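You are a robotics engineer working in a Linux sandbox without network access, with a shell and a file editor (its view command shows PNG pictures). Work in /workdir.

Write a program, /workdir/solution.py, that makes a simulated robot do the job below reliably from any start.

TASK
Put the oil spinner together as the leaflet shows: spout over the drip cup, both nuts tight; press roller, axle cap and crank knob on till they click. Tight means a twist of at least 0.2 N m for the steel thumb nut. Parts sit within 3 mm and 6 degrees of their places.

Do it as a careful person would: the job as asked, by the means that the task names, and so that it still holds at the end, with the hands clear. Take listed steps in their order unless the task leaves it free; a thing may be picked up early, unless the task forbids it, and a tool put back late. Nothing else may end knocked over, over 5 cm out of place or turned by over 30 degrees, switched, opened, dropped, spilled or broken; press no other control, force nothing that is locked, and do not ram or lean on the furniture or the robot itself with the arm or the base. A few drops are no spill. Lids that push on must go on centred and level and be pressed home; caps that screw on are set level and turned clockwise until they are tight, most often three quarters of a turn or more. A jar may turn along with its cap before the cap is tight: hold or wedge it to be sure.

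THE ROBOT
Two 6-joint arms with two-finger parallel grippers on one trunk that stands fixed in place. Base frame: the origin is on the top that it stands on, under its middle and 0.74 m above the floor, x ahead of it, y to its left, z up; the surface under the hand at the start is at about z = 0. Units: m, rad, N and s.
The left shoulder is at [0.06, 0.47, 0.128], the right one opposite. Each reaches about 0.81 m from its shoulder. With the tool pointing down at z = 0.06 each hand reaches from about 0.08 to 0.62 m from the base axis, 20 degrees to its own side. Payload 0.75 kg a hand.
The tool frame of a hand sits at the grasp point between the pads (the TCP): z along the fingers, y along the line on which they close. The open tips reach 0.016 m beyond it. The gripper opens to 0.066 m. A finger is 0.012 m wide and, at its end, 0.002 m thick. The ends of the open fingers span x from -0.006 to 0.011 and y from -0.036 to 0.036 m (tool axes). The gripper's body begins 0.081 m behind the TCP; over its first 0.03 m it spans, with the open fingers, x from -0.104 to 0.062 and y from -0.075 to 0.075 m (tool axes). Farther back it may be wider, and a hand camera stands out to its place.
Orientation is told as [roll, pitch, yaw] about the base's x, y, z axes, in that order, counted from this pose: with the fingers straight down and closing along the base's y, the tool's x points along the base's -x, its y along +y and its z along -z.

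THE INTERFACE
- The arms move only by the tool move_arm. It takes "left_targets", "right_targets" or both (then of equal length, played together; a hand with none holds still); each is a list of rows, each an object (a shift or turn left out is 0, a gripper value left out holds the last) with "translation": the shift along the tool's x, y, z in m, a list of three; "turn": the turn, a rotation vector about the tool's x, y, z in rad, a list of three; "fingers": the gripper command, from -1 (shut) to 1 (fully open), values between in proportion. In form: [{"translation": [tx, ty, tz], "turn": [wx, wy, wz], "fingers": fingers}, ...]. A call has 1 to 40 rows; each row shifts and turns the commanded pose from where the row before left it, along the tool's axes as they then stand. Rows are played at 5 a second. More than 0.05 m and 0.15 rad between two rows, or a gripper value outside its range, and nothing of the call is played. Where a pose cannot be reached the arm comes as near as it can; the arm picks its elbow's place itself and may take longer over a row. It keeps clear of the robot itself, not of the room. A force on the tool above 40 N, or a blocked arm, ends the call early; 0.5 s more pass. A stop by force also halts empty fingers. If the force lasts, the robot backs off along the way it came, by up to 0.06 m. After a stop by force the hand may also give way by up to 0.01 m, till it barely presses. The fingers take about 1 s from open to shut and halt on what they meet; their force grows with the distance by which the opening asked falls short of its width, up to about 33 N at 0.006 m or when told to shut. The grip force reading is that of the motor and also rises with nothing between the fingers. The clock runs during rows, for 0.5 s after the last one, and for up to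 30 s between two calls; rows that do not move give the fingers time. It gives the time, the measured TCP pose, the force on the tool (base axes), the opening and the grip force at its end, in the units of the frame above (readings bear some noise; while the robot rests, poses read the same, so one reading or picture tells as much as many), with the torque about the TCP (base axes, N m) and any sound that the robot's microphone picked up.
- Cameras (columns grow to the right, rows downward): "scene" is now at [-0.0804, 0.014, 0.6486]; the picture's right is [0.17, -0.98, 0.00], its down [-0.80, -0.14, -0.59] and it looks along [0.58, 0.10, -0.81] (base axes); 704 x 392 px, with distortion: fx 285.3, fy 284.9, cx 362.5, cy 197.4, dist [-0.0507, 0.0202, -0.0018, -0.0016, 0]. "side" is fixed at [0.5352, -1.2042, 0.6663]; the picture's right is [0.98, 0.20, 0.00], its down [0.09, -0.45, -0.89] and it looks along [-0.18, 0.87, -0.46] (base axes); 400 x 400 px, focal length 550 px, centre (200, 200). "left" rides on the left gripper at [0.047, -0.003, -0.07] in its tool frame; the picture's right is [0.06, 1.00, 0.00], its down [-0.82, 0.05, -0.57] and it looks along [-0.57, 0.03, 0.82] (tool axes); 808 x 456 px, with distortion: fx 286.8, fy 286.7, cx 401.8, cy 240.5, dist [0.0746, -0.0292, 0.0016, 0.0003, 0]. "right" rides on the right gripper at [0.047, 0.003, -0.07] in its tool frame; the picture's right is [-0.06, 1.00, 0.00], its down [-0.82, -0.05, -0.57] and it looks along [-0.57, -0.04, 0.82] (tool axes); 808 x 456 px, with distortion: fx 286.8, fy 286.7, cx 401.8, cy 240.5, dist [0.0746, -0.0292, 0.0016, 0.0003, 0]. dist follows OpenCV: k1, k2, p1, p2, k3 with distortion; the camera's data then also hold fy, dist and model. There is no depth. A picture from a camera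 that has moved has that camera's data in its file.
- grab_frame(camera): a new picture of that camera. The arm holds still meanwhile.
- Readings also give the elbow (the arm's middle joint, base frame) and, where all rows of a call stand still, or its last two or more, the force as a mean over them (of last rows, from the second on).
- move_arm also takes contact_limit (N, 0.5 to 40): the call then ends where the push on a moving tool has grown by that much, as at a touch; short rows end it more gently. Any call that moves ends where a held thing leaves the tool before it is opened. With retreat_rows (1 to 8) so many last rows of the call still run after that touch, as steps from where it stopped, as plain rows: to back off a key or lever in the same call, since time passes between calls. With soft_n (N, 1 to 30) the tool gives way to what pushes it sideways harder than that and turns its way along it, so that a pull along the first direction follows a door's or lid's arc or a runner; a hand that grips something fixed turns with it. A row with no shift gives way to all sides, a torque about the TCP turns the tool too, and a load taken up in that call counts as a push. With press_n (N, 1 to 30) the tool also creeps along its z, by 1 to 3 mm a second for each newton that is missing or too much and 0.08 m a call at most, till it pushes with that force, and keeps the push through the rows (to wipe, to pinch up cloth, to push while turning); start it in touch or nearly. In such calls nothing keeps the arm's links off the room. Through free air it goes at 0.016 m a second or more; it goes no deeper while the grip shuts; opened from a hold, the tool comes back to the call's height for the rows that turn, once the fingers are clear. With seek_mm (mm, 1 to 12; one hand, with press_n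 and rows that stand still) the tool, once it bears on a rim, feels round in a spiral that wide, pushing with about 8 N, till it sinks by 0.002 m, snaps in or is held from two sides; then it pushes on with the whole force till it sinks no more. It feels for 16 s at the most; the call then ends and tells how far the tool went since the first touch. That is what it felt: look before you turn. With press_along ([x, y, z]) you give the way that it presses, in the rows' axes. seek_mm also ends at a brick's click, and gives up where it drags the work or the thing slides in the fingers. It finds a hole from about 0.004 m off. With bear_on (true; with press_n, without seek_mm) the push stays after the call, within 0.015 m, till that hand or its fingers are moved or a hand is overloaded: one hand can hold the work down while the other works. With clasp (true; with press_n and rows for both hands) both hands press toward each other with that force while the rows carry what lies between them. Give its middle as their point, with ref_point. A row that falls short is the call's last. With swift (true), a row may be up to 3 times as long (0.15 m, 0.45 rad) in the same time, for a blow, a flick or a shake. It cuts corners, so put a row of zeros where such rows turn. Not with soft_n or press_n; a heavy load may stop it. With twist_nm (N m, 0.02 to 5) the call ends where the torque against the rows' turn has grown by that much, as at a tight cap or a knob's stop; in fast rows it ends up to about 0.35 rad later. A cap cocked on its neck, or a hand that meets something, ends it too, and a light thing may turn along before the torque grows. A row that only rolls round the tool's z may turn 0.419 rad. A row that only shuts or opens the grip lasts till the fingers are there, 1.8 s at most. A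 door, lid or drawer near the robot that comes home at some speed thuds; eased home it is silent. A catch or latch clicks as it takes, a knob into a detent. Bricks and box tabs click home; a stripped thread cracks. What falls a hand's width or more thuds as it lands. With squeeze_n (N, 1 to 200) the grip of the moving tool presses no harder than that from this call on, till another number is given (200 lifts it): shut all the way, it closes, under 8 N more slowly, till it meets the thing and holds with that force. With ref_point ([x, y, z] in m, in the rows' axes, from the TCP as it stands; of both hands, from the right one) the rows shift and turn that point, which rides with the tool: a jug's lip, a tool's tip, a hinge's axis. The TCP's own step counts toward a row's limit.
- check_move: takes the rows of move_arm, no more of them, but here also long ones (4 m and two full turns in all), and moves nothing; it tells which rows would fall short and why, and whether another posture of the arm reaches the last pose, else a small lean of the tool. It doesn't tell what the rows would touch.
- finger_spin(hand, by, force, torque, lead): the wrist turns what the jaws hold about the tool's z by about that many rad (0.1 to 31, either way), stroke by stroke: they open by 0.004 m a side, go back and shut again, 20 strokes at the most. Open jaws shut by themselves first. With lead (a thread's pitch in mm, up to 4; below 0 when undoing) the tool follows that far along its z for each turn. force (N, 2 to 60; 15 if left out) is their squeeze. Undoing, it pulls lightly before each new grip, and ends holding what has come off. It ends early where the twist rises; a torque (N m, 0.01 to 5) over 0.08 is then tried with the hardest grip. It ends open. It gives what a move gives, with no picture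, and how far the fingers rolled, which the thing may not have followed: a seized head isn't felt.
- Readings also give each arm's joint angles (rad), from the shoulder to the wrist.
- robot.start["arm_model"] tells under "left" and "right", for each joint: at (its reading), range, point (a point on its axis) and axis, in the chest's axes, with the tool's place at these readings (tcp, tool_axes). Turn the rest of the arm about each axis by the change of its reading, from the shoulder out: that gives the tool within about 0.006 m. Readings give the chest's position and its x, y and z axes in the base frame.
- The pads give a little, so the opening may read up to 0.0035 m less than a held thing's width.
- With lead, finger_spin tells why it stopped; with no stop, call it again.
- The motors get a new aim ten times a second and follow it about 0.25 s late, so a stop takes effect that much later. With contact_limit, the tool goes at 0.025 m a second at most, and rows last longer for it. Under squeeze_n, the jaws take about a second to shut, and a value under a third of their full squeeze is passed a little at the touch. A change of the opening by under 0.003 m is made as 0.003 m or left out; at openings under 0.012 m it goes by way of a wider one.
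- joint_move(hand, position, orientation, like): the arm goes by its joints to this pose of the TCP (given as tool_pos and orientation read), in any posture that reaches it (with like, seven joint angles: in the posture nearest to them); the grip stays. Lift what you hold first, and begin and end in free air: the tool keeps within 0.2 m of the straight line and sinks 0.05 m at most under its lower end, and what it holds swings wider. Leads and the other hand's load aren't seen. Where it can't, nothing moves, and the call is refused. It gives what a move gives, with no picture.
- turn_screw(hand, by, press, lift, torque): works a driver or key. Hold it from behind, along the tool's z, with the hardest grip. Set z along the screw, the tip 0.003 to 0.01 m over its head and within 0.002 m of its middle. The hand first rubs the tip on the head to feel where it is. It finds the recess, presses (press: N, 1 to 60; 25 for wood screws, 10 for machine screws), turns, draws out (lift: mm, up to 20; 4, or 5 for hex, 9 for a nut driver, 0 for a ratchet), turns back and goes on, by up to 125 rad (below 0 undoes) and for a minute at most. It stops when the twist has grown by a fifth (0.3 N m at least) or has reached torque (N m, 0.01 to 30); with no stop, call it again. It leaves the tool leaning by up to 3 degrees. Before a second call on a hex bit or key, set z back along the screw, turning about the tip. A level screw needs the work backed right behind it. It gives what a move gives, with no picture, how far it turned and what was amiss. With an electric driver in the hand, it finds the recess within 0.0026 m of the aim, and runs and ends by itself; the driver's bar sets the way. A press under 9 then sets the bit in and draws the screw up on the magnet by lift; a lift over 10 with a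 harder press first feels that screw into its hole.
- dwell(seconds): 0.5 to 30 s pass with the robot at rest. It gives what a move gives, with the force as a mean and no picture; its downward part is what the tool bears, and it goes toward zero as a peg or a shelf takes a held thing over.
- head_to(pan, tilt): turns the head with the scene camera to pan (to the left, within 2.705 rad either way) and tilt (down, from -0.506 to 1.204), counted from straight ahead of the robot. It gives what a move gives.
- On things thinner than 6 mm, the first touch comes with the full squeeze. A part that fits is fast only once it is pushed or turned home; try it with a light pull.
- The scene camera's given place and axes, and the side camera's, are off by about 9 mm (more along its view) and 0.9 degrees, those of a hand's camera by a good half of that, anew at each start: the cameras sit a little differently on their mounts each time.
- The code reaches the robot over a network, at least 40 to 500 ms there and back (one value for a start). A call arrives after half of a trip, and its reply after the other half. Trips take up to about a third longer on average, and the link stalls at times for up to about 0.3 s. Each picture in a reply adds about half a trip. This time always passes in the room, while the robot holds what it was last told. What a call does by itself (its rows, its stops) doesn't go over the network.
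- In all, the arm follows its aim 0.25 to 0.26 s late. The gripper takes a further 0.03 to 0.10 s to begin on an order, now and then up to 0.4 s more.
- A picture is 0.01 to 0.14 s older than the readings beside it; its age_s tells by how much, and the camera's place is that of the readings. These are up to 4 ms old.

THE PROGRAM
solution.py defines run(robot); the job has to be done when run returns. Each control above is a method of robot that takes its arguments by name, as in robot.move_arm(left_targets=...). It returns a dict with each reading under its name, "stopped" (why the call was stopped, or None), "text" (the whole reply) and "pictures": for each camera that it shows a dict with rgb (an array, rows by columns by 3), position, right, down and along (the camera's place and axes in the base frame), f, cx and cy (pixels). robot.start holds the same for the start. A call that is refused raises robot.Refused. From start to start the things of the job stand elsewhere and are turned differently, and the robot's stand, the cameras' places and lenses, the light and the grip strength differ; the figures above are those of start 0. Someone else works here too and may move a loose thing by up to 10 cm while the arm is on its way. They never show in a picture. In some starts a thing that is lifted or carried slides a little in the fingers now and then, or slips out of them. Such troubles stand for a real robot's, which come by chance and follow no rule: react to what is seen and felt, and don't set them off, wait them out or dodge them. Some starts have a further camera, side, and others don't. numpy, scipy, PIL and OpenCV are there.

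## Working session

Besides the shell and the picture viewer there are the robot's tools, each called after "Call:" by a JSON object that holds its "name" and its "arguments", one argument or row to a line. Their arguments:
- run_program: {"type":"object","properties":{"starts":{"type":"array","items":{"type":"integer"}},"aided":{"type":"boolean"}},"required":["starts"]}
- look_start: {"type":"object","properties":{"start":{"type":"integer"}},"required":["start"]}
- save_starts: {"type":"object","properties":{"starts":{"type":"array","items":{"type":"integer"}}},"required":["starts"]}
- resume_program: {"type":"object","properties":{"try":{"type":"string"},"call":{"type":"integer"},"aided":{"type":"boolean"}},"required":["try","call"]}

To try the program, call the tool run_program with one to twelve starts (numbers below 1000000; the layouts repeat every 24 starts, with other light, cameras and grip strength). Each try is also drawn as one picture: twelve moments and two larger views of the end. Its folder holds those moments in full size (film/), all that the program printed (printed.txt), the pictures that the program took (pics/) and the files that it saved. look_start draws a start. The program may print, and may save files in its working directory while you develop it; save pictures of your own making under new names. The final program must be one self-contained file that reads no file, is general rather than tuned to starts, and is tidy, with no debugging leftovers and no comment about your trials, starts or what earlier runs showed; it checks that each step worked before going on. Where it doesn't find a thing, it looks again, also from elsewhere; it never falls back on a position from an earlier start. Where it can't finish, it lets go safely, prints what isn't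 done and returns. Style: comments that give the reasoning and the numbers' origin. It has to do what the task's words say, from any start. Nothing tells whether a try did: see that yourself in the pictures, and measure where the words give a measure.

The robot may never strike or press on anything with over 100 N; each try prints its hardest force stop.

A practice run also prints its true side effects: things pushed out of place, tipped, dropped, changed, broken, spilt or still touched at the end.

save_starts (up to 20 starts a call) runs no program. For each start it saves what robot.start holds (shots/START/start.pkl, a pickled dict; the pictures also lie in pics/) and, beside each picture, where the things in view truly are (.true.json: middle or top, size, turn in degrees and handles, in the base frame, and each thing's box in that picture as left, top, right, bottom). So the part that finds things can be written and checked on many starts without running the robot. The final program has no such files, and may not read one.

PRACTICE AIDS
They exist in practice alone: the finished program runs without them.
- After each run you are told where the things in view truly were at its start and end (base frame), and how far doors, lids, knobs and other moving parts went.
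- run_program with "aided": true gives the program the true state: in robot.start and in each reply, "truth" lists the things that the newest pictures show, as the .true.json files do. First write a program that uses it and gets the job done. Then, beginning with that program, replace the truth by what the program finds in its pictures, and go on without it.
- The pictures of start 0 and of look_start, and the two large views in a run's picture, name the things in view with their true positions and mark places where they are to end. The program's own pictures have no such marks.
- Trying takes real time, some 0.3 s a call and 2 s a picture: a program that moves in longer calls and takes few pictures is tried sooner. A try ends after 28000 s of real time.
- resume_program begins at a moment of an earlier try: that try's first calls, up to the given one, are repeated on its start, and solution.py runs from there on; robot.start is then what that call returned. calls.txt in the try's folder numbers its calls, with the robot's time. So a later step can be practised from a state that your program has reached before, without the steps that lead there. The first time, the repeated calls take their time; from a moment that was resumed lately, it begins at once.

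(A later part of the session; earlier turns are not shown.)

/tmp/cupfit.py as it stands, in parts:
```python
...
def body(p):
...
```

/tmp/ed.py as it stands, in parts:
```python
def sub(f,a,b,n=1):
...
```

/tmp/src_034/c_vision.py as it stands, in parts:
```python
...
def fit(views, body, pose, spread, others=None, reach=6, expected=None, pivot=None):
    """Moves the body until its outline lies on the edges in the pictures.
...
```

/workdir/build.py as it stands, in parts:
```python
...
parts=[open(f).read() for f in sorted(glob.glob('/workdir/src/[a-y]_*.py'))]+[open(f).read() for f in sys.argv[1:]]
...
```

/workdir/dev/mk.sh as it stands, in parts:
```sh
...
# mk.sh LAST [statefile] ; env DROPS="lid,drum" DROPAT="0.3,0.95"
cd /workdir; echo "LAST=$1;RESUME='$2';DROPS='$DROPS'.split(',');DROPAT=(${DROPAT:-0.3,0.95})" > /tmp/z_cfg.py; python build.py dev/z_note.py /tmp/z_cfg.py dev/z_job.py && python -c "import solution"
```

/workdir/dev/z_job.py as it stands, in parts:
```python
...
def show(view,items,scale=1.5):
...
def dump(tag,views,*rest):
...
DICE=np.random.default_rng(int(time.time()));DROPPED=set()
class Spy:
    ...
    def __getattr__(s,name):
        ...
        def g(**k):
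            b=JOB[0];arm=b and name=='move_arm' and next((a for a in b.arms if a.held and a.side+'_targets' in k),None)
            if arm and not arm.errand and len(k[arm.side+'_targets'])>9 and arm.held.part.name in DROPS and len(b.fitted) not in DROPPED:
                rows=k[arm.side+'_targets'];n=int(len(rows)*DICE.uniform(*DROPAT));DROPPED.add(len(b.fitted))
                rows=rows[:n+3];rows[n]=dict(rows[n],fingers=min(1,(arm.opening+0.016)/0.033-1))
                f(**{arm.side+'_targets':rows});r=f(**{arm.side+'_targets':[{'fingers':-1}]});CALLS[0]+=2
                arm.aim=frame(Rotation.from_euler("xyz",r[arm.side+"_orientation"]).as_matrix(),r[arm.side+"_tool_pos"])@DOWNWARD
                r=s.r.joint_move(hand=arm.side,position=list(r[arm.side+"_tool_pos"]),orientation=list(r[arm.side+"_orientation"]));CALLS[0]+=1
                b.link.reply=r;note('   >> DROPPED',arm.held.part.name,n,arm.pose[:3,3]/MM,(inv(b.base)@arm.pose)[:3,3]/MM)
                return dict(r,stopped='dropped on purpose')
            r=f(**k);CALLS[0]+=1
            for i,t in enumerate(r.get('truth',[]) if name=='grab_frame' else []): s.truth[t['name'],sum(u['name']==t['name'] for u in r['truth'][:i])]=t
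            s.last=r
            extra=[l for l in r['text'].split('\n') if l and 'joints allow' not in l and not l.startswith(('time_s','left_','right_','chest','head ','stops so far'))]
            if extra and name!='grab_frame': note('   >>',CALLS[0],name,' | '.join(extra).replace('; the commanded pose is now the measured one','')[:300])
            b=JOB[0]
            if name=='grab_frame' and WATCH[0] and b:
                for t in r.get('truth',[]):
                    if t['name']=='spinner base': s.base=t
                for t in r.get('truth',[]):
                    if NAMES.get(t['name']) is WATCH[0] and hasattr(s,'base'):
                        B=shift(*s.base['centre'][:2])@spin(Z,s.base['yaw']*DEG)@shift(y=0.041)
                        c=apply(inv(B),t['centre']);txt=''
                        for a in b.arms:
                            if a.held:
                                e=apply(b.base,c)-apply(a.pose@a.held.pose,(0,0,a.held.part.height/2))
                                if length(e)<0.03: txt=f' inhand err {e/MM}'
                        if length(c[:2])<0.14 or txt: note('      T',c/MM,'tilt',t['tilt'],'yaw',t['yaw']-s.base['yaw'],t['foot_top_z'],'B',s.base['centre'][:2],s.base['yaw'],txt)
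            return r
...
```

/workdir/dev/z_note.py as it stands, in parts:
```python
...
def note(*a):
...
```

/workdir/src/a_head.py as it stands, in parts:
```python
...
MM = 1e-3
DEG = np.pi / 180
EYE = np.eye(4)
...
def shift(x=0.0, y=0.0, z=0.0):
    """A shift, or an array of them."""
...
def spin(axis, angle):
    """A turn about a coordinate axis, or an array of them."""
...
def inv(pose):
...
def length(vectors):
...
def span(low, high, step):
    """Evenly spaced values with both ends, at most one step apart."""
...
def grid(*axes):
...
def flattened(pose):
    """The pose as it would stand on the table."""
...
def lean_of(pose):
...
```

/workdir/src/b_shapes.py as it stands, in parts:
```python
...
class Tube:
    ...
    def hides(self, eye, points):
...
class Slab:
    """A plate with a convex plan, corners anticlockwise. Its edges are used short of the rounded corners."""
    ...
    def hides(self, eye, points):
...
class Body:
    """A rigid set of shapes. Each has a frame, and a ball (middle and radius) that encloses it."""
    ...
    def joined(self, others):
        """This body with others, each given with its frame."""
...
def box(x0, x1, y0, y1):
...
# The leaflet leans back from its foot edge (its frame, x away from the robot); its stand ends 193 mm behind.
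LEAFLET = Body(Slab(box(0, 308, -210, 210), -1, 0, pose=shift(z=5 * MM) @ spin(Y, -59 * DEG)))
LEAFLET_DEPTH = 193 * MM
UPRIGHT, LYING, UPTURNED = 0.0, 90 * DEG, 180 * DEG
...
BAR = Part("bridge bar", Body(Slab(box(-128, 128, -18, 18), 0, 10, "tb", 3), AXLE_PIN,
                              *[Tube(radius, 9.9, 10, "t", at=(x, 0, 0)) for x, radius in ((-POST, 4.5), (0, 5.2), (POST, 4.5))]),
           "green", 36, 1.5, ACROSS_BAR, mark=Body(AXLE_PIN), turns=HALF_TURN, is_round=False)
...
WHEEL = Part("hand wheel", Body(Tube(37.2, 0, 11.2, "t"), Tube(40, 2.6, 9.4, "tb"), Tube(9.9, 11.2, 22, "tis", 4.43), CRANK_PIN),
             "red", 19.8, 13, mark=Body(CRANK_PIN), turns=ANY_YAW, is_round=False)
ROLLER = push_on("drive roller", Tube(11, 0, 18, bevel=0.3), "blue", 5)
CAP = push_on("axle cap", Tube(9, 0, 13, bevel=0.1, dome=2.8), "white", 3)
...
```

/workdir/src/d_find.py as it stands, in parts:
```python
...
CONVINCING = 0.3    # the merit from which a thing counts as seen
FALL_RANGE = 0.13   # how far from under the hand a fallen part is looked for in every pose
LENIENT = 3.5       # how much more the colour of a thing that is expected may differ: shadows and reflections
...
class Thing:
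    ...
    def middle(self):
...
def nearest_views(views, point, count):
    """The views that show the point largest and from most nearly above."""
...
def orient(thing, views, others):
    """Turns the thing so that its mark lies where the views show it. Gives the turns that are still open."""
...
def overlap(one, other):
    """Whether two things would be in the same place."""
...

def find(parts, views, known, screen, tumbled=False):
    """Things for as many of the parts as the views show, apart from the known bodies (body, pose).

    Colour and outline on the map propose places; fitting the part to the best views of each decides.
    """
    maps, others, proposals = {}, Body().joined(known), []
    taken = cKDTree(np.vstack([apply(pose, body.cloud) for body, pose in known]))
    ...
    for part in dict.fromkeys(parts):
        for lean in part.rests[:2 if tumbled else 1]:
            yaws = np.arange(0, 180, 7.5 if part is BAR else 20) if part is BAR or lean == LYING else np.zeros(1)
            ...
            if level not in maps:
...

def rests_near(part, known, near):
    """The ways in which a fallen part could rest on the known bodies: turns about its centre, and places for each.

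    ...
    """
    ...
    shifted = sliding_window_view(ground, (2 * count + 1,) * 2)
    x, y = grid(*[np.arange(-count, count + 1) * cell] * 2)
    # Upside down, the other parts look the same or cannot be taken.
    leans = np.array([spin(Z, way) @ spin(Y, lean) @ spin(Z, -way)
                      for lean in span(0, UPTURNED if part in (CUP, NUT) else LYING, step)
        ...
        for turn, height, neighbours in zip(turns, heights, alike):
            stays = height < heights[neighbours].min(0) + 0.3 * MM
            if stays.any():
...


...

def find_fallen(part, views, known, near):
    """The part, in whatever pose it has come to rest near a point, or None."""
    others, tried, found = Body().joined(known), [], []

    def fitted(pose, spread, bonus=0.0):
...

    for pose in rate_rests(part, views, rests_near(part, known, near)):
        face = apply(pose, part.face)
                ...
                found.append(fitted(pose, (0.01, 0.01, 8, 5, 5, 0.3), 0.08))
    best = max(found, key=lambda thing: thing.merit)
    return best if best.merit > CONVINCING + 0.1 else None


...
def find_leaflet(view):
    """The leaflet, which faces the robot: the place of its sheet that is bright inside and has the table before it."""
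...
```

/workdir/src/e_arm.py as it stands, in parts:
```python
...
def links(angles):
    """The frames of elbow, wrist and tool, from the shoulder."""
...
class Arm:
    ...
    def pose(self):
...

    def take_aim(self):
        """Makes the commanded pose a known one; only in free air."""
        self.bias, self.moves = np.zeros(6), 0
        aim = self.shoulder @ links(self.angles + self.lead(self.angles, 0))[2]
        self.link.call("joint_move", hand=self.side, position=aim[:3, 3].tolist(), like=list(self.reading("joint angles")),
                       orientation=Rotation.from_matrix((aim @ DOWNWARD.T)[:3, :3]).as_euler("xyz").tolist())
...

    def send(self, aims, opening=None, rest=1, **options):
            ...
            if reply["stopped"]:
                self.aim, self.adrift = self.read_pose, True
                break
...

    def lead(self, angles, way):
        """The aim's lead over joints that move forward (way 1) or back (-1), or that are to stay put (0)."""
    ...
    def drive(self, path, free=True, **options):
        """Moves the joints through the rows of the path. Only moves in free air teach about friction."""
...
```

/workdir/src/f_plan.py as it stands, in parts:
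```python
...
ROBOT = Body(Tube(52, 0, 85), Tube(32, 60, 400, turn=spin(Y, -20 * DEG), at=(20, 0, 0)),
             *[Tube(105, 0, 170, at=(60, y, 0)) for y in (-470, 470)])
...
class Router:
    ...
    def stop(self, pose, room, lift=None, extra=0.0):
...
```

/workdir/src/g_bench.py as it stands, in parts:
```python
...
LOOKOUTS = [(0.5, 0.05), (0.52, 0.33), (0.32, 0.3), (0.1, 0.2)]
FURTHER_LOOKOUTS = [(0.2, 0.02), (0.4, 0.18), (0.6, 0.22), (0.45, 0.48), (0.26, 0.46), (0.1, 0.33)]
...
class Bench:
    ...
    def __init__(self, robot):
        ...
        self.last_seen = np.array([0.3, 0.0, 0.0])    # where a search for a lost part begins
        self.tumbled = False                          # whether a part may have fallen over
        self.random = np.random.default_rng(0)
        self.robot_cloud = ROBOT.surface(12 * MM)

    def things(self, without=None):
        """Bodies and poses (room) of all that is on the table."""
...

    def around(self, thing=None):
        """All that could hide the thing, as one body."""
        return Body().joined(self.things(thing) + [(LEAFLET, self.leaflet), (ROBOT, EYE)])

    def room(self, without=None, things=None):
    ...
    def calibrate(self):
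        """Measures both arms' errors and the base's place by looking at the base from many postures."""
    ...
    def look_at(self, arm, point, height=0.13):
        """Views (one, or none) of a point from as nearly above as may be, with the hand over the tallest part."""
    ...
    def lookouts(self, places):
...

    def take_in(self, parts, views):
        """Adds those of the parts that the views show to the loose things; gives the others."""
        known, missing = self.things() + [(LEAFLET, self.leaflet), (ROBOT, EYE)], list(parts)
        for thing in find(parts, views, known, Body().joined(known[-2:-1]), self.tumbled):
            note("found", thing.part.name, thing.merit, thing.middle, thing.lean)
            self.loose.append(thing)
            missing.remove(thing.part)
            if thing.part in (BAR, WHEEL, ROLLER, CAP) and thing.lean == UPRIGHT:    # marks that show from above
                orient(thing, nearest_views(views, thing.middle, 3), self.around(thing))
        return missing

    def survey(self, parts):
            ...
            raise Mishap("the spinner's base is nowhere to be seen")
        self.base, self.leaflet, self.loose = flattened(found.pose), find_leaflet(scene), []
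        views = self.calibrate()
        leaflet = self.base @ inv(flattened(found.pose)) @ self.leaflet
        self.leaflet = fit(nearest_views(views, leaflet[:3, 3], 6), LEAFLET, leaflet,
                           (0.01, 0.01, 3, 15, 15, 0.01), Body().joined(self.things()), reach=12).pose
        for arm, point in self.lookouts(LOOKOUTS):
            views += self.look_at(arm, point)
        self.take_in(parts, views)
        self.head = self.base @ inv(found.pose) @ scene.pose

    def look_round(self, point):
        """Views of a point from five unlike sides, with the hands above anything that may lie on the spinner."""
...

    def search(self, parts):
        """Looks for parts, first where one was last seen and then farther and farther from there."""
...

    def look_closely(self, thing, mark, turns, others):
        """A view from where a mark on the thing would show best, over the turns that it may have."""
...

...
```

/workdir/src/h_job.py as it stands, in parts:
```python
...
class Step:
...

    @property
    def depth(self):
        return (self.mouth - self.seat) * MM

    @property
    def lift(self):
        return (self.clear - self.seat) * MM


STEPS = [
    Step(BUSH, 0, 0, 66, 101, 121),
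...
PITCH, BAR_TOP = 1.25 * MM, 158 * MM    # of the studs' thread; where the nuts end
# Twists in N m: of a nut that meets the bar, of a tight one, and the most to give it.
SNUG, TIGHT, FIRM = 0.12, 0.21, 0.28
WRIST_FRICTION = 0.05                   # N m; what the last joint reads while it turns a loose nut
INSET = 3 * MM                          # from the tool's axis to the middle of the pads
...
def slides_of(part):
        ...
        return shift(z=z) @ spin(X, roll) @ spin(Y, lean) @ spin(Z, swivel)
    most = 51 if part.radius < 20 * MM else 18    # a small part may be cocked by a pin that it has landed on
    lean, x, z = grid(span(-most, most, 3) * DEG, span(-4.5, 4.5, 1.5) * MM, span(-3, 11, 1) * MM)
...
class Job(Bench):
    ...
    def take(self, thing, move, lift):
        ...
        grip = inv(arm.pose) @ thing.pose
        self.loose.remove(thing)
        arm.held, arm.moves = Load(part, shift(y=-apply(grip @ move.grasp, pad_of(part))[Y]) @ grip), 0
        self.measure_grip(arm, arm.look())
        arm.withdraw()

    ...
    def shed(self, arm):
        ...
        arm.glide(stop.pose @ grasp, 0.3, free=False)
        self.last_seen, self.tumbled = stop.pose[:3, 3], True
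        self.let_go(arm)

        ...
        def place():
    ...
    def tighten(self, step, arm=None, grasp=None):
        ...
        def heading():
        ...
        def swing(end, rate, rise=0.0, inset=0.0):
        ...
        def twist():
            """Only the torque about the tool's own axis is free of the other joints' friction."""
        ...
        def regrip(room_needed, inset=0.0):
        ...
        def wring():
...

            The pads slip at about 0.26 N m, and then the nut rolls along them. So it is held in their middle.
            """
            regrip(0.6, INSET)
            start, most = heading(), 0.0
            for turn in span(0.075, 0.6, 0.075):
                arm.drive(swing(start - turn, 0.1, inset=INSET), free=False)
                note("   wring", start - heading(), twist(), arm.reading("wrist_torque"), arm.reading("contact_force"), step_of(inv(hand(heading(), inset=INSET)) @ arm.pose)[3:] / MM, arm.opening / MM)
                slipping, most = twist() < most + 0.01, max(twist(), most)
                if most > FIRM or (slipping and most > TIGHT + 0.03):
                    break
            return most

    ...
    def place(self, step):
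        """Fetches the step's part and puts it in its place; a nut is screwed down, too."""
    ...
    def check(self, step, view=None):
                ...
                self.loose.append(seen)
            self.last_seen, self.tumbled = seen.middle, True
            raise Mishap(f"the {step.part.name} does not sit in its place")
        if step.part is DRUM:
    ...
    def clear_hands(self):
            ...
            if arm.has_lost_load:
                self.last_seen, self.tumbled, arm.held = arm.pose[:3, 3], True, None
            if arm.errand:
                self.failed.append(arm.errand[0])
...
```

```bash
cd /workdir; cp -r src /tmp/src_040; cat > /tmp/e1.py <<'E'
import sys;sys.path.insert(0,'/tmp')
from ed import sub
# aim after a stop
sub('src/e_arm.py','''    def take_aim(self):
        """Makes the commanded pose a known one; only in free air."""
        self.bias, self.moves = np.zeros(6), 0
        aim = self.shoulder @ links(self.angles + self.lead(self.angles, 0))[2]
''','''    @property
    def resting_aim(self):
        """The commanded pose that holds the arm where it is. A stop leaves one like it, to within some 5 mm."""
        return self.shoulder @ links(self.angles + self.lead(self.angles, 0))[2]

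    def take_aim(self):
        """Makes the commanded pose a known one; only in free air."""
        self.bias, self.moves = np.zeros(6), 0
        aim = self.resting_aim
''')
sub('src/e_arm.py','self.aim, self.adrift = self.read_pose, True','self.aim, self.adrift = self.resting_aim, True')
# leaflet
sub('src/b_shapes.py','''LEAFLET = Body(Slab(box(0, 308, -210, 210), -1, 0, pose=shift(z=5 * MM) @ spin(Y, -59 * DEG)))''',
'''# The sheet is 420 mm wide. Its place is found to 10 mm only, so it is taken that much wider and thicker.
LEAFLET = Body(Slab(box(0, 308, -220, 220), -1, 10, pose=shift(z=5 * MM) @ spin(Y, -59 * DEG)))''')
sub('src/g_bench.py','''        self.base, self.leaflet, self.loose = flattened(found.pose), find_leaflet(scene), []
        views = self.calibrate()
        leaflet = self.base @ inv(flattened(found.pose)) @ self.leaflet
        self.leaflet = fit(nearest_views(views, leaflet[:3, 3], 6), LEAFLET, leaflet,
                           (0.01, 0.01, 3, 15, 15, 0.01), Body().joined(self.things()), reach=12).pose
        for arm, point in self.lookouts(LOOKOUTS):
            views += self.look_at(arm, point)
        self.take_in(parts, views)
        self.head = self.base @ inv(found.pose) @ scene.pose
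''','''        self.base, self.loose, eye = flattened(found.pose), [], inv(found.pose) @ scene.pose
        scene.pose = self.base @ eye    # the base tells how the head's camera truly points
        self.leaflet = find_leaflet(scene)
        views = self.calibrate()
        scene.pose = self.base @ eye
        self.leaflet = find_leaflet(scene)
        for arm, point in self.lookouts(LOOKOUTS):
            views += self.look_at(arm, point)
        self.loose = self.spot_parts(parts, views)
        self.head = scene.pose
''')
sub('src/g_bench.py','''    def take_in(self, parts, views):
        """Adds those of the parts that the views show to the loose things; gives the others."""
        known, missing = self.things() + [(LEAFLET, self.leaflet), (ROBOT, EYE)], list(parts)
        for thing in find(parts, views, known, Body().joined(known[-2:-1]), self.tumbled):
            note("found", thing.part.name, thing.merit, thing.middle, thing.lean)
            self.loose.append(thing)
            missing.remove(thing.part)
            if thing.part in (BAR, WHEEL, ROLLER, CAP) and thing.lean == UPRIGHT:    # marks that show from above
                orient(thing, nearest_views(views, thing.middle, 3), self.around(thing))
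        return missing
''','''    def spot_parts(self, parts, views):
        """Things for those of the parts that the views show."""
        found = find(parts, views, self.things() + self.fixtures, Body().joined(self.fixtures[:1]), self.tumbled)
        for thing in found:
            note("found", thing.part.name, thing.merit, thing.middle, thing.lean)
            if thing.part in (BAR, WHEEL, ROLLER, CAP) and thing.lean == UPRIGHT:    # marks that show from above
                others = [(other.part.body, other.pose) for other in found if other is not thing]
                orient(thing, nearest_views(views, thing.middle, 3), self.around().joined(others))
        return found
''')
sub('src/g_bench.py','''    def around(self, thing=None):
        """All that could hide the thing, as one body."""
        return Body().joined(self.things(thing) + [(LEAFLET, self.leaflet), (ROBOT, EYE)])
''','''    @property
    def fixtures(self):
        return [(LEAFLET, self.leaflet), (ROBOT, EYE)]

    def around(self, thing=None):
        """All that could hide the thing, as one body."""
        return Body().joined(self.things(thing) + self.fixtures)
''')
sub('src/g_bench.py','''        self.tumbled = False                          # whether a part may have fallen over
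''','''        self.tumbled = set()                          # the parts that may have fallen over
        self.vanished = []                            # things that a near view did not bear out
''')
s=open('src/g_bench.py').read()
a=s.index('    def search(self, parts):');b=s.index('    def look_closely(')
s=s[:a]+'''    def hunt(self, part, near):
        """The part in whatever pose it lies near a point, as a list of one thing or none."""
        views = self.look_round(np.r_[near[:2], 0.05])
        dump("hunt", views, [part], near, self.things(), self.leaflet)
        return find_fallen(part, views, self.things(), Body().joined(self.fixtures), near) if views else []

    def sightings(self, parts):
        """Things for the parts, first from where one was last seen and then from farther and farther away."""
        near = self.last_seen
        for part in self.tumbled.intersection(parts):
            yield from self.hunt(part, near)
        nearest = min(self.arms, key=lambda arm: length(arm.root[:3, 3] - near))
        places = sorted(self.lookouts(LOOKOUTS + FURTHER_LOOKOUTS), key=lambda place: length(place[1] - near))
        for arm, point in [(nearest, near * (1, 1, 0))] + places:
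            views = self.look_at(arm, point) if parts else []
            for thing in self.spot_parts(parts, views) if views else []:
                yield from self.hunt(thing.part, thing.middle) if thing.part in self.tumbled else [thing]

    def search(self, parts):
        """Adds the parts to the loose things. A faint one, or one that has misled before, waits for a better."""
        doubtful = []
        for thing in self.sightings(parts):
            note("sighted", thing.part.name, thing.merit, thing.middle, lean_of(thing.pose) / DEG, thing.askew)
            worth = thing.merit - 0.2 * sum(other.part is thing.part and overlap(other, thing) for other in self.vanished)
            if worth < CERTAIN:
                doubtful.append((worth, thing))
            elif thing.part in parts:
                parts.remove(thing.part)
                self.loose.append(thing)
        for _, thing in sorted(doubtful, key=lambda doubt: -doubt[0]):
            if thing.part in parts and not any(overlap(thing, other) for other in self.loose):
                parts.remove(thing.part)
                self.loose.append(thing)
        self.tumbled.update(parts)

'''+s[b:]
open('src/g_bench.py','w').write(s)
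sub('src/g_bench.py','''                self.loose.remove(thing)
                self.last_seen = thing.middle
''','''                self.loose.remove(thing)
                self.vanished.append(thing)
                self.last_seen = thing.middle
''')
sub('src/d_find.py','''FALL_RANGE =''','''CERTAIN = 0.55      # and the one that shadows and other things do not reach
FALL_RANGE =''')
sub('src/d_find.py','def find(parts, views, known, screen, tumbled=False):','def find(parts, views, known, screen, tumbled):')
sub('src/d_find.py','part.rests[:2 if tumbled else 1]','part.rests[:2 if part in tumbled else 1]')
sub('src/d_find.py','''def rests_near(part, known, near):''','''def rests_near(part, known, screen, near):''')
sub('src/d_find.py','''    x, y = grid(*[np.arange(-count, count + 1) * cell] * 2)
''','''    x, y = grid(*[np.arange(-count, count + 1) * cell] * 2)
    in_the_open = ~screen.hides(near + (0, 0, 9), np.c_[near[X] + x, near[Y] + y, 0 * x])
''')
sub('src/d_find.py','stays = height < heights[neighbours].min(0) + 0.3 * MM','stays = in_the_open & (height < heights[neighbours].min(0) + 0.3 * MM)')
sub('src/d_find.py','''def find_fallen(part, views, known, near):
    """The part, in whatever pose it has come to rest near a point, or None."""
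    others, tried, found = Body().joined(known), [], []
''','''def find_fallen(part, views, known, screen, near):
    """The part, in whatever pose it has come to rest near a point, as a list of one thing or none."""
    others, tried, found = screen.joined(known), [], []
''')
sub('src/d_find.py','rests_near(part, known, near)):','rests_near(part, known, screen, near)):')
sub('src/d_find.py','''    best = max(found, key=lambda thing: thing.merit)
    return best if best.merit > CONVINCING + 0.1 else None
''','''    return sorted((thing for thing in found if thing.merit > CONVINCING + 0.1), key=lambda thing: -thing.merit)[:1]
''')
sub('src/h_job.py','''        self.last_seen, self.tumbled = stop.pose[:3, 3], True
''','''        self.lose(part, stop.pose[:3, 3])
''')
sub('src/h_job.py','''            self.last_seen, self.tumbled = seen.middle, True
''','''            self.lose(step.part, seen.middle)
''')
sub('src/h_job.py','''                self.last_seen, self.tumbled, arm.held = arm.pose[:3, 3], True, None
''','''                self.lose(arm.held.part, arm.pose[:3, 3])
                arm.held = None
''')
sub('src/g_bench.py','''    def hunt(self, part, near):''','''    def lose(self, part, place):
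        self.tumbled.add(part)
        self.last_seen = place

    def hunt(self, part, near):''')
sub('src/h_job.py','most = 51 if part.radius < 20 * MM else 18 ','most = 51 if part.radius < 20 * MM else 30 ')
sub('src/h_job.py','''            The pads slip at about 0.26 N m, and then the nut rolls along them. So it is held in their middle.
            """
            regrip(0.6, INSET)
            start, most = heading(), 0.0
            for turn in span(0.075, 0.6, 0.075):
                arm.drive(swing(start - turn, 0.1, inset=INSET), free=False)
''','''            The pads slip at 0.26 N m or more, and then the nut rolls along them. So it is held in their middle.
            A tilted hand feels the twist badly, but it does feel a corner of the nut push the pads 0.7 mm apart.
            """
            regrip(0.6, INSET)
            start, most, widths = heading(), 0.0, [arm.opening]
            for turn in span(0.075, 0.6, 0.075):
                stopped = arm.drive(swing(start - turn, 0.1, inset=INSET), free=False)["stopped"]
''')
sub('src/h_job.py','''                slipping, most = twist() < most + 0.01, max(twist(), most)
                if most > FIRM or (slipping and most > TIGHT + 0.03):
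                    break
''','''                if stopped or arm.opening < widths[0] - 2 * MM:
                    break
                widths.append(arm.opening)
                if min(np.ptp(widths), np.diff(widths).clip(0).sum()) > 0.6 * MM:
                    return max(most, SLIPPING)
                slipping, most = twist() < most + 0.01, max(twist(), most)
                if most > FIRM or (slipping and most > TIGHT + 0.03):
                    break
''')
sub('src/h_job.py','''# Twists in N m: of a nut that meets the bar, of a tight one, and the most to give it.
SNUG, TIGHT, FIRM = 0.12, 0.21, 0.28''','''# Twists in N m: of a nut that meets the bar, of a tight one, at which the pads slip on it, and the most to give it.
SNUG, TIGHT, SLIPPING, FIRM = 0.12, 0.21, 0.26, 0.28''')
# dev: drops at the lift
sub('dev/z_job.py','''            if arm and not arm.errand and len(k[arm.side+'_targets'])>9 and arm.held.part.name in DROPS and len(b.fitted) not in DROPPED:
                rows=k[arm.side+'_targets'];n=int(len(rows)*DICE.uniform(*DROPAT));DROPPED.add(len(b.fitted))
''','''            lifting=arm and DROPAT[1]>1 and arm.errand and arm.moves==0 and arm.held.shown is not None and len(k[arm.side+'_targets'])>3
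            if arm and (lifting or DROPAT[1]<=1 and not arm.errand and len(k[arm.side+'_targets'])>9) and arm.held.part.name in DROPS and len(b.fitted) not in DROPPED and b.head is not None:
                rows=k[arm.side+'_targets'];n=int(len(rows)*DICE.uniform(*DROPAT));DROPPED.add(len(b.fitted))
                if lifting:
                    up=(arm.pose[:3,:3].T@np.r_[DICE.normal(0,0.006,2),0.015]).tolist()
                    rows=rows+[{'translation':up} for _ in range(6)];n=len(rows)-6+DICE.integers(-2,3)
''')
E
python /tmp/e1.py; grep -n "tumbled\|take_in" src/*.py; DROPS="bearing bush,drip cup,drum,basket,lid,spacer sleeve,bridge bar,thumb nut,hand wheel,drive roller,axle cap,crank knob" DROPAT="0,2" dev/mk.sh 14; sed -n 22,34p dev/z_job.py
```

```text
src/d_find.py:202:def find(parts, views, known, screen, tumbled):
src/d_find.py:212:        for lean in part.rests[:2 if part in tumbled else 1]:
src/g_bench.py:29:        self.tumbled = set()                          # the parts that may have fallen over
src/g_bench.py:236:        found = find(parts, views, self.things() + self.fixtures, Body().joined(self.fixtures[:1]), self.tumbled)
src/g_bench.py:285:        self.tumbled.add(part)
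src/g_bench.py:297:        for part in self.tumbled.intersection(parts):
src/g_bench.py:304:                yield from self.hunt(thing.part, thing.middle) if thing.part in self.tumbled else [thing]
src/g_bench.py:321:        self.tumbled.update(parts)
    def __init__(s,robot): s.r=robot;s.start=robot.start;s.Refused=robot.Refused;s.truth={}
    def __getattr__(s,name):
        f=getattr(s.r,name)
        def g(**k):
            b=JOB[0];arm=b and name=='move_arm' and next((a for a in b.arms if a.held and a.side+'_targets' in k),None)
            lifting=arm and DROPAT[1]>1 and arm.errand and arm.moves==0 and arm.held.shown is not None and len(k[arm.side+'_targets'])>3
            if arm and (lifting or DROPAT[1]<=1 and not arm.errand and len(k[arm.side+'_targets'])>9) and arm.held.part.name in DROPS and len(b.fitted) not in DROPPED and b.head is not None:
                rows=k[arm.side+'_targets'];n=int(len(rows)*DICE.uniform(*DROPAT));DROPPED.add(len(b.fitted))
                if lifting:
                    up=(arm.pose[:3,:3].T@np.r_[DICE.normal(0,0.006,2),0.015]).tolist()
                    rows=rows+[{'translation':up} for _ in range(6)];n=len(rows)-6+DICE.integers(-2,3)
                rows=rows[:n+3];rows[n]=dict(rows[n],fingers=min(1,(arm.opening+0.016)/0.033-1))
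                f(**{arm.side+'_targets':rows});r=f(**{arm.side+'_targets':[{'fingers':-1}]});CALLS[0]+=2
```

Call:
{"name": "run_program", "arguments": {
  "starts": [0,3,4,5,9,11],
  "aided": true
}}

```text
start 0: the program ran to its end; ended at 1208 s after 613 calls; force stops 0; side effects: none; picture: runs/043_start0/film.png
truly, at the start (base frame, m): spinner base middle [0.325, 0.033, 0.084], turned -88.0 degrees; drip cup middle [0.214, -0.328, 0.014], turned -37.0 degrees; bearing bush middle [0.085, -0.231, 0.005], turned 82.0 degrees; spinner drum middle [0.56, 0.294, 0.04], turned 95.0 degrees; spinner basket middle [0.282, 0.298, 0.048], turned -85.0 degrees; spinner lid middle [0.269, 0.484, 0.011], turned 159.0 degrees; spacer sleeve middle [0.13, -0.085, 0.02], turned -131.0 degrees; spacer sleeve middle [0.336, -0.258, 0.02], turned 61.0 degrees; bridge bar middle [0.279, -0.173, 0.021], turned -169.0 degrees; hand wheel middle [0.496, -0.377, 0.013], turned 146.0 degrees; steel thumb nut middle [0.109, -0.173, 0.007], turned -112.0 degrees; steel thumb nut middle [0.472, -0.028, 0.007], turned -40.0 degrees; drive roller middle [0.445, -0.221, 0.009], turned -32.0 degrees; axle cap middle [0.507, -0.239, 0.007], turned 174.0 degrees; crank knob middle [0.407, 0.225, 0.009], turned 86.0 degrees; oil spinner leaflet middle [0.634, -0.01, 0.133], turned -90.0 degrees
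truly, at the end (base frame, m): spinner base middle [0.325, 0.033, 0.084], turned -88.0 degrees; drip cup middle [0.257, 0.031, 0.028], turned -46.0 degrees; bearing bush middle [0.366, 0.035, 0.071], turned 24.0 degrees; spinner drum middle [0.354, 0.034, 0.09], turned -90.0 degrees; spinner basket middle [0.367, 0.034, 0.124], turned -84.0 degrees; spinner lid middle [0.367, 0.033, 0.135], turned -170.0 degrees; spacer sleeve middle [0.363, 0.146, 0.128], turned -101.0 degrees; spacer sleeve middle [0.369, -0.078, 0.128], turned 77.0 degrees; bridge bar middle [0.366, 0.034, 0.169], turned -88.0 degrees; hand wheel middle [0.496, -0.377, 0.013], turned 146.0 degrees; steel thumb nut middle [0.109, -0.173, 0.007], turned -112.0 degrees; steel thumb nut middle [0.469, -0.032, 0.007], turned -48.0 degrees; drive roller middle [0.445, -0.221, 0.009], turned -32.0 degrees; axle cap middle [0.507, -0.239, 0.007], turned 174.0 degrees; crank knob middle [0.407, 0.225, 0.009], turned 86.0 degrees; oil spinner leaflet middle [0.634, -0.01, 0.133], turned -90.0 degrees
Trouble: dropped on purpose.
Trouble: dropped on purpose.
Trouble: dropped on purpose.
Trouble: dropped on purpose.
Trouble: dropped on purpose.
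Trouble: dropped on purpose.
Trouble: dropped on purpose.
Trouble: the bridge bar is no longer where it was.
Trouble: dropped on purpose.
Trouble: no grip takes the thumb nut to its place.
Trouble: no grip takes the thumb nut to its place.
Trouble: no grip takes the thumb nut to its place.
Trouble: no grip takes the thumb nut to its place.
Trouble: no grip takes the thumb nut to its place.
Trouble: no grip takes the thumb nut to its place.
Trouble: no grip takes the thumb nut to its place.
Traceback (most recent call last):
  File "solution.py", line 2623, in run
    assert b.persist(b.do,STEPS[k])
           ~~~~~~~~~^^^^^^^^^^^^^^^
AssertionError

start 3: the program ran to its end; ended at 2534 s after 1087 calls; force stops 0; side effects: none; picture: runs/043_start3/film.png
truly, at the start (base frame, m): spinner base middle [0.334, -0.05, 0.084], turned -90.0 degrees; drip cup middle [0.4, -0.361, 0.014], turned 58.0 degrees; bearing bush middle [0.232, -0.476, 0.005], turned 75.0 degrees; spinner drum middle [0.585, 0.339, 0.04], turned 172.0 degrees; spinner basket middle [0.132, 0.058, 0.048], turned 1.0 degrees; spinner lid middle [0.375, 0.394, 0.011], turned -72.0 degrees; spacer sleeve middle [0.167, -0.37, 0.02], turned 31.0 degrees; spacer sleeve middle [0.215, -0.384, 0.02], turned -42.0 degrees; bridge bar middle [0.497, -0.328, 0.021], turned -87.0 degrees; hand wheel middle [0.416, -0.517, 0.013], turned -177.0 degrees; steel thumb nut middle [0.196, -0.067, 0.007], turned -84.0 degrees; steel thumb nut middle [0.287, -0.231, 0.007], turned -107.0 degrees; drive roller middle [0.485, -0.142, 0.009], turned -17.0 degrees; axle cap middle [0.333, -0.321, 0.007], turned -32.0 degrees; crank knob middle [0.143, 0.34, 0.009], turned -76.0 degrees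; oil spinner leaflet middle [0.634, -0.11, 0.133], turned -90.0 degrees
truly, at the end (base frame, m): spinner base middle [0.334, -0.05, 0.084], turned -90.0 degrees; drip cup middle [0.267, -0.05, 0.028], turned 59.0 degrees; bearing bush middle [0.375, -0.049, 0.071], turned 106.0 degrees; spinner drum middle [0.363, -0.05, 0.09], turned -89.0 degrees; spinner basket middle [0.376, -0.05, 0.124], turned 3.0 degrees; spinner lid middle [0.377, -0.05, 0.135], turned -142.0 degrees; spacer sleeve middle [0.375, -0.161, 0.128], turned -120.0 degrees; spacer sleeve middle [0.376, 0.062, 0.128], turned -134.0 degrees; bridge bar middle [0.375, -0.049, 0.168], turned -90.0 degrees; hand wheel middle [0.416, -0.517, 0.013], turned -177.0 degrees; steel thumb nut middle [0.375, 0.063, 0.165], turned -171.0 degrees; steel thumb nut middle [0.213, 0.249, 0.007], turned -114.0 degrees; drive roller middle [0.485, -0.143, 0.009], turned -16.0 degrees; axle cap middle [0.333, -0.321, 0.007], turned -32.0 degrees; crank knob middle [0.143, 0.34, 0.009], turned -76.0 degrees
Trouble: dropped on purpose.
Trouble: dropped on purpose.
Trouble: dropped on purpose.
Trouble: dropped on purpose.
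Trouble: dropped on purpose.
Trouble: dropped on purpose.
Trouble: dropped on purpose.
Trouble: dropped on purpose.
Trouble: the bridge bar does not go all the way down.
Trouble: the bridge bar does not go all the way down.
Trouble: the bridge bar does not go all the way down.
Trouble: dropped on purpose.
Trouble: dropped on purpose.
Trouble: stopped in row 6 (right hand): the held thing left the tool; the commanded pose is now the measured one.
Trouble: the thumb nut is no longer where it was.
Trouble: stopped in row 5 (left hand): the held thing left the tool; the commanded pose is now the measured one.
Trouble: stopped in row 6 (left hand): the held thing left the tool; the commanded pose is now the measured one.
Trouble: the fingers did not shut on the thumb nut.
Trouble: the thumb nut is no longer where it was.
Traceback (most recent call last):
  File "solution.py", line 2623, in run
    assert b.persist(b.do,STEPS[k])
           ~~~~~~~~~^^^^^^^^^^^^^^^
AssertionError

start 4: the program ran to its end; ended at 1664 s after 599 calls; force stops 0; side effects: none; picture: runs/043_start4/film.png
truly, at the start (base frame, m): spinner base middle [0.234, 0.05, 0.084], turned -90.0 degrees; drip cup middle [0.004, -0.334, 0.014], turned 91.0 degrees; bearing bush middle [0.435, -0.305, 0.005], turned -13.0 degrees; spinner drum middle [0.403, 0.319, 0.04], turned -160.0 degrees; spinner basket middle [0.197, 0.288, 0.048], turned -79.0 degrees; spinner lid middle [0.396, 0.514, 0.011], turned -1.0 degrees; spacer sleeve middle [0.2, -0.347, 0.02], turned 156.0 degrees; spacer sleeve middle [0.036, -0.136, 0.02], turned 101.0 degrees; bridge bar middle [0.365, -0.228, 0.021], turned -98.0 degrees; hand wheel middle [0.238, -0.19, 0.013], turned -25.0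 degrees; steel thumb nut middle [0.277, -0.282, 0.007], turned -49.0 degrees; steel thumb nut middle [0.169, -0.297, 0.007], turned -102.0 degrees; drive roller middle [0.271, -0.333, 0.009], turned 64.0 degrees; axle cap middle [0.062, -0.293, 0.007], turned -26.0 degrees; crank knob middle [0.381, 0.125, 0.009], turned -152.0 degrees; oil spinner leaflet middle [0.534, -0.01, 0.133], turned -90.0 degrees
truly, at the end (base frame, m): spinner base middle [0.234, 0.05, 0.084], turned -90.0 degrees; drip cup middle [0.497, -0.377, 0.014], turned 18.0 degrees; bearing bush middle [0.275, 0.05, 0.071], turned 62.0 degrees; spinner drum middle [0.403, 0.319, 0.04], turned -160.0 degrees; spinner basket middle [0.197, 0.288, 0.048], turned -79.0 degrees; spinner lid middle [0.396, 0.514, 0.011], turned -1.0 degrees; spacer sleeve middle [0.2, -0.347, 0.02], turned 156.0 degrees; spacer sleeve middle [0.036, -0.136, 0.02], turned 101.0 degrees; bridge bar middle [0.365, -0.228, 0.021], turned -98.0 degrees; hand wheel middle [0.238, -0.19, 0.013], turned -25.0 degrees; steel thumb nut middle [0.277, -0.282, 0.007], turned -49.0 degrees; steel thumb nut middle [0.169, -0.297, 0.007], turned -102.0 degrees; drive roller middle [0.271, -0.333, 0.009], turned 64.0 degrees; axle cap middle [0.062, -0.293, 0.007], turned -26.0 degrees; crank knob middle [0.384, 0.145, 0.009], turned 122.0 degrees; oil spinner leaflet middle [0.534, -0.01, 0.133], turned -90.0 degrees
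Trouble: dropped on purpose.
Trouble: dropped on purpose.
Trouble: the drip cup is nowhere to be seen.
Trouble: the drip cup is no longer where it was.
Trouble: the drip cup is nowhere to be seen.
Trouble: the drip cup is nowhere to be seen.
Trouble: the drip cup has turned in the fingers.
Trouble: the drip cup is no longer where it was.
Traceback (most recent call last):
  File "solution.py", line 2623, in run
    assert b.persist(b.do,STEPS[k])
           ~~~~~~~~~^^^^^^^^^^^^^^^
AssertionError

start 5: the program ran to its end; ended at 3498 s after 1324 calls; force stops 0; side effects: none; picture: runs/043_start5/film.png
truly, at the start (base frame, m): spinner base middle [0.242, 0.029, 0.084], turned -20.0 degrees; drip cup middle [0.235, -0.247, 0.014], turned -129.0 degrees; bearing bush middle [0.395, -0.278, 0.005], turned 21.0 degrees; spinner drum middle [0.565, 0.355, 0.04], turned -33.0 degrees; spinner basket middle [0.28, 0.26, 0.048], turned 85.0 degrees; spinner lid middle [0.228, 0.488, 0.011], turned 122.0 degrees; spacer sleeve middle [0.113, -0.265, 0.02], turned 64.0 degrees; spacer sleeve middle [0.173, -0.181, 0.02], turned 122.0 degrees; bridge bar middle [0.472, -0.237, 0.021], turned -83.0 degrees; hand wheel middle [0.37, -0.175, 0.013], turned -70.0 degrees; steel thumb nut middle [0.171, -0.376, 0.007], turned 127.0 degrees; steel thumb nut middle [0.343, -0.424, 0.007], turned -173.0 degrees; drive roller middle [0.491, 0.079, 0.009], turned -157.0 degrees; axle cap middle [0.115, -0.339, 0.007], turned -26.0 degrees; crank knob middle [0.424, 0.3, 0.009], turned -135.0 degrees; oil spinner leaflet middle [0.627, -0.009, 0.133], turned -91.0 degrees
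truly, at the end (base frame, m): spinner base middle [0.242, 0.03, 0.084], turned -20.0 degrees; drip cup middle [0.218, -0.034, 0.028], turned -93.0 degrees; spinner drum middle [0.251, 0.056, 0.09], turned -20.0 degrees; spinner basket middle [0.256, 0.068, 0.124], turned 96.0 degrees; spinner lid middle [0.257, 0.069, 0.135], turned 15.0 degrees; spacer sleeve middle [0.361, 0.03, 0.128], turned 87.0 degrees; spacer sleeve middle [0.15, 0.107, 0.128], turned 85.0 degrees; bridge bar middle [0.256, 0.069, 0.168], turned -20.0 degrees; hand wheel middle [0.37, -0.175, 0.013], turned -70.0 degrees; steel thumb nut middle [0.151, 0.107, 0.165], turned -171.0 degrees; steel thumb nut middle [0.358, -0.35, 0.013], turned 90.0 degrees; drive roller middle [0.491, 0.079, 0.009], turned -157.0 degrees; axle cap middle [0.115, -0.339, 0.007], turned -26.0 degrees; crank knob middle [0.424, 0.3, 0.009], turned -135.0 degrees; oil spinner leaflet middle [0.627, -0.009, 0.133], turned -91.0 degrees
Trouble: dropped on purpose.
Trouble: dropped on purpose.
Trouble: dropped on purpose.
Trouble: dropped on purpose.
Trouble: dropped on purpose.
Trouble: dropped on purpose.
Trouble: dropped on purpose.
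Trouble: the bridge bar is no longer where it was.
Trouble: the bridge bar is no longer where it was.
Trouble: dropped on purpose.
Trouble: dropped on purpose.
Trouble: dropped on purpose.
Trouble: the fingers did not shut on the thumb nut.
Trouble: the thumb nut is no longer where it was.
Trouble: the thumb nut is no longer where it was.
Trouble: the thumb nut is no longer where it was.
Trouble: the fingers did not shut on the thumb nut.
Trouble: the thumb nut is no longer where it was.
Traceback (most recent call last):
  File "solution.py", line 2623, in run
    assert b.persist(b.do,STEPS[k])
           ~~~~~~~~~^^^^^^^^^^^^^^^
AssertionError

start 9: the program ran to its end; ended at 2798 s after 1337 calls; force stops 0; side effects: none; picture: runs/043_start9/film.png
truly, at the start (base frame, m): spinner base middle [0.403, 0.069, 0.084], turned -82.0 degrees; drip cup middle [0.111, -0.074, 0.014], turned -22.0 degrees; bearing bush middle [0.246, -0.04, 0.005], turned 30.0 degrees; spinner drum middle [0.572, 0.307, 0.04], turned 89.0 degrees; spinner basket middle [0.177, 0.208, 0.048], turned -46.0 degrees; spinner lid middle [0.309, 0.477, 0.011], turned -80.0 degrees; spacer sleeve middle [0.424, -0.157, 0.02], turned -120.0 degrees; spacer sleeve middle [0.239, -0.113, 0.02], turned 152.0 degrees; bridge bar middle [0.204, -0.333, 0.021], turned 177.0 degrees; hand wheel middle [0.409, -0.232, 0.013], turned 79.0 degrees; steel thumb nut middle [0.307, -0.273, 0.007], turned -70.0 degrees; steel thumb nut middle [0.519, -0.277, 0.007], turned 82.0 degrees; drive roller middle [0.372, -0.348, 0.009], turned 93.0 degrees; axle cap middle [0.169, -0.2, 0.007], turned 10.0 degrees; crank knob middle [0.48, 0.436, 0.009], turned -170.0 degrees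; oil spinner leaflet middle [0.634, -0.01, 0.133], turned -90.0 degrees
truly, at the end (base frame, m): spinner base middle [0.402, 0.068, 0.084], turned -83.0 degrees; drip cup middle [0.335, 0.059, 0.028], turned 160.0 degrees; bearing bush middle [0.443, 0.072, 0.071], turned 83.0 degrees; spinner drum middle [0.43, 0.07, 0.09], turned -83.0 degrees; spinner basket middle [0.442, 0.073, 0.124], turned -10.0 degrees; spinner lid middle [0.443, 0.071, 0.135], turned -162.0 degrees; spacer sleeve middle [0.429, 0.185, 0.128], turned 158.0 degrees; spacer sleeve middle [0.456, -0.039, 0.128], turned 23.0 degrees; bridge bar middle [0.443, 0.072, 0.168], turned -83.0 degrees; hand wheel middle [0.45, 0.021, 0.17], turned -83.0 degrees; steel thumb nut middle [0.457, -0.038, 0.165], turned 75.0 degrees; steel thumb nut middle [0.429, 0.184, 0.165], turned -116.0 degrees; drive roller middle [0.442, 0.073, 0.168], turned 128.0 degrees; axle cap middle [0.45, 0.021, 0.187], turned 43.0 degrees; crank knob middle [0.453, -0.008, 0.187], turned -41.0 degrees
Trouble: dropped on purpose.
Trouble: dropped on purpose.
Trouble: dropped on purpose.
Trouble: dropped on purpose.
Trouble: dropped on purpose.
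Trouble: dropped on purpose.
Trouble: dropped on purpose.
Trouble: dropped on purpose.
Trouble: dropped on purpose.
Trouble: dropped on purpose.
Trouble: dropped on purpose.
Trouble: dropped on purpose.
Trouble: dropped on purpose.
Trouble: dropped on purpose.

start 11: the program ran to its end; ended at 2489 s after 1108 calls; force stops 0; side effects: none; picture: runs/043_start11/film.png
truly, at the start (base frame, m): spinner base middle [0.284, 0.05, 0.084], turned -90.0 degrees; drip cup middle [0.427, -0.29, 0.014], turned -155.0 degrees; bearing bush middle [0.306, -0.109, 0.005], turned -16.0 degrees; spinner drum middle [0.385, 0.303, 0.04], turned -172.0 degrees; spinner basket middle [0.055, 0.171, 0.048], turned 25.0 degrees; spinner lid middle [0.434, 0.502, 0.011], turned -17.0 degrees; spacer sleeve middle [0.08, -0.017, 0.02], turned -105.0 degrees; spacer sleeve middle [0.392, -0.359, 0.02], turned -120.0 degrees; bridge bar middle [0.442, -0.09, 0.021], turned -95.0 degrees; hand wheel middle [0.313, -0.186, 0.013], turned -93.0 degrees; steel thumb nut middle [0.231, -0.215, 0.007], turned -17.0 degrees; steel thumb nut middle [0.069, -0.141, 0.007], turned 30.0 degrees; drive roller middle [0.142, -0.265, 0.009], turned -43.0 degrees; axle cap middle [0.368, -0.424, 0.007], turned 164.0 degrees; crank knob middle [0.438, 0.148, 0.009], turned 138.0 degrees; oil spinner leaflet middle [0.584, -0.01, 0.133], turned -90.0 degrees
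truly, at the end (base frame, m): spinner base middle [0.284, 0.05, 0.084], turned -90.0 degrees; drip cup middle [0.218, 0.05, 0.028], turned 100.0 degrees; bearing bush middle [0.325, 0.05, 0.071], turned 59.0 degrees; spinner drum middle [0.312, 0.05, 0.09], turned -90.0 degrees; spinner basket middle [0.325, 0.05, 0.124], turned 25.0 degrees; spinner lid middle [0.326, 0.051, 0.135], turned -31.0 degrees; spacer sleeve middle [0.325, 0.163, 0.128], turned 135.0 degrees; spacer sleeve middle [0.325, -0.061, 0.128], turned 69.0 degrees; bridge bar middle [0.442, -0.09, 0.021], turned -95.0 degrees; hand wheel middle [0.313, -0.186, 0.013], turned -93.0 degrees; steel thumb nut middle [0.231, -0.215, 0.007], turned -17.0 degrees; steel thumb nut middle [0.069, -0.141, 0.007], turned 30.0 degrees; drive roller middle [0.142, -0.265, 0.009], turned -43.0 degrees; axle cap middle [0.368, -0.424, 0.007], turned 164.0 degrees; crank knob middle [0.436, 0.151, 0.009], turned 46.0 degrees; oil spinner leaflet middle [0.584, -0.01, 0.133], turned -90.0 degrees
Trouble: dropped on purpose.
Trouble: the bearing bush has turned in the fingers.
Trouble: the drip cup is no longer where it was.
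Trouble: dropped on purpose.
Trouble: the drip cup is nowhere to be seen.
Trouble: the drip cup is no longer where it was.
Trouble: the drip cup is no longer where it was.
Trouble: dropped on purpose.
Trouble: dropped on purpose.
Trouble: dropped on purpose.
Trouble: dropped on purpose.
Trouble: dropped on purpose.
Trouble: no grip takes the bridge bar to its place.
Trouble: no grip takes the bridge bar to its place.
Trouble: no grip takes the bridge bar to its place.
Trouble: no grip takes the bridge bar to its place.
Trouble: no grip takes the bridge bar to its place.
Trouble: no grip takes the bridge bar to its place.
Trouble: no grip takes the bridge bar to its place.
Traceback (most recent call last):
  File "solution.py", line 2623, in run
    assert b.persist(b.do,STEPS[k])
           ~~~~~~~~~^^^^^^^^^^^^^^^
AssertionError
```

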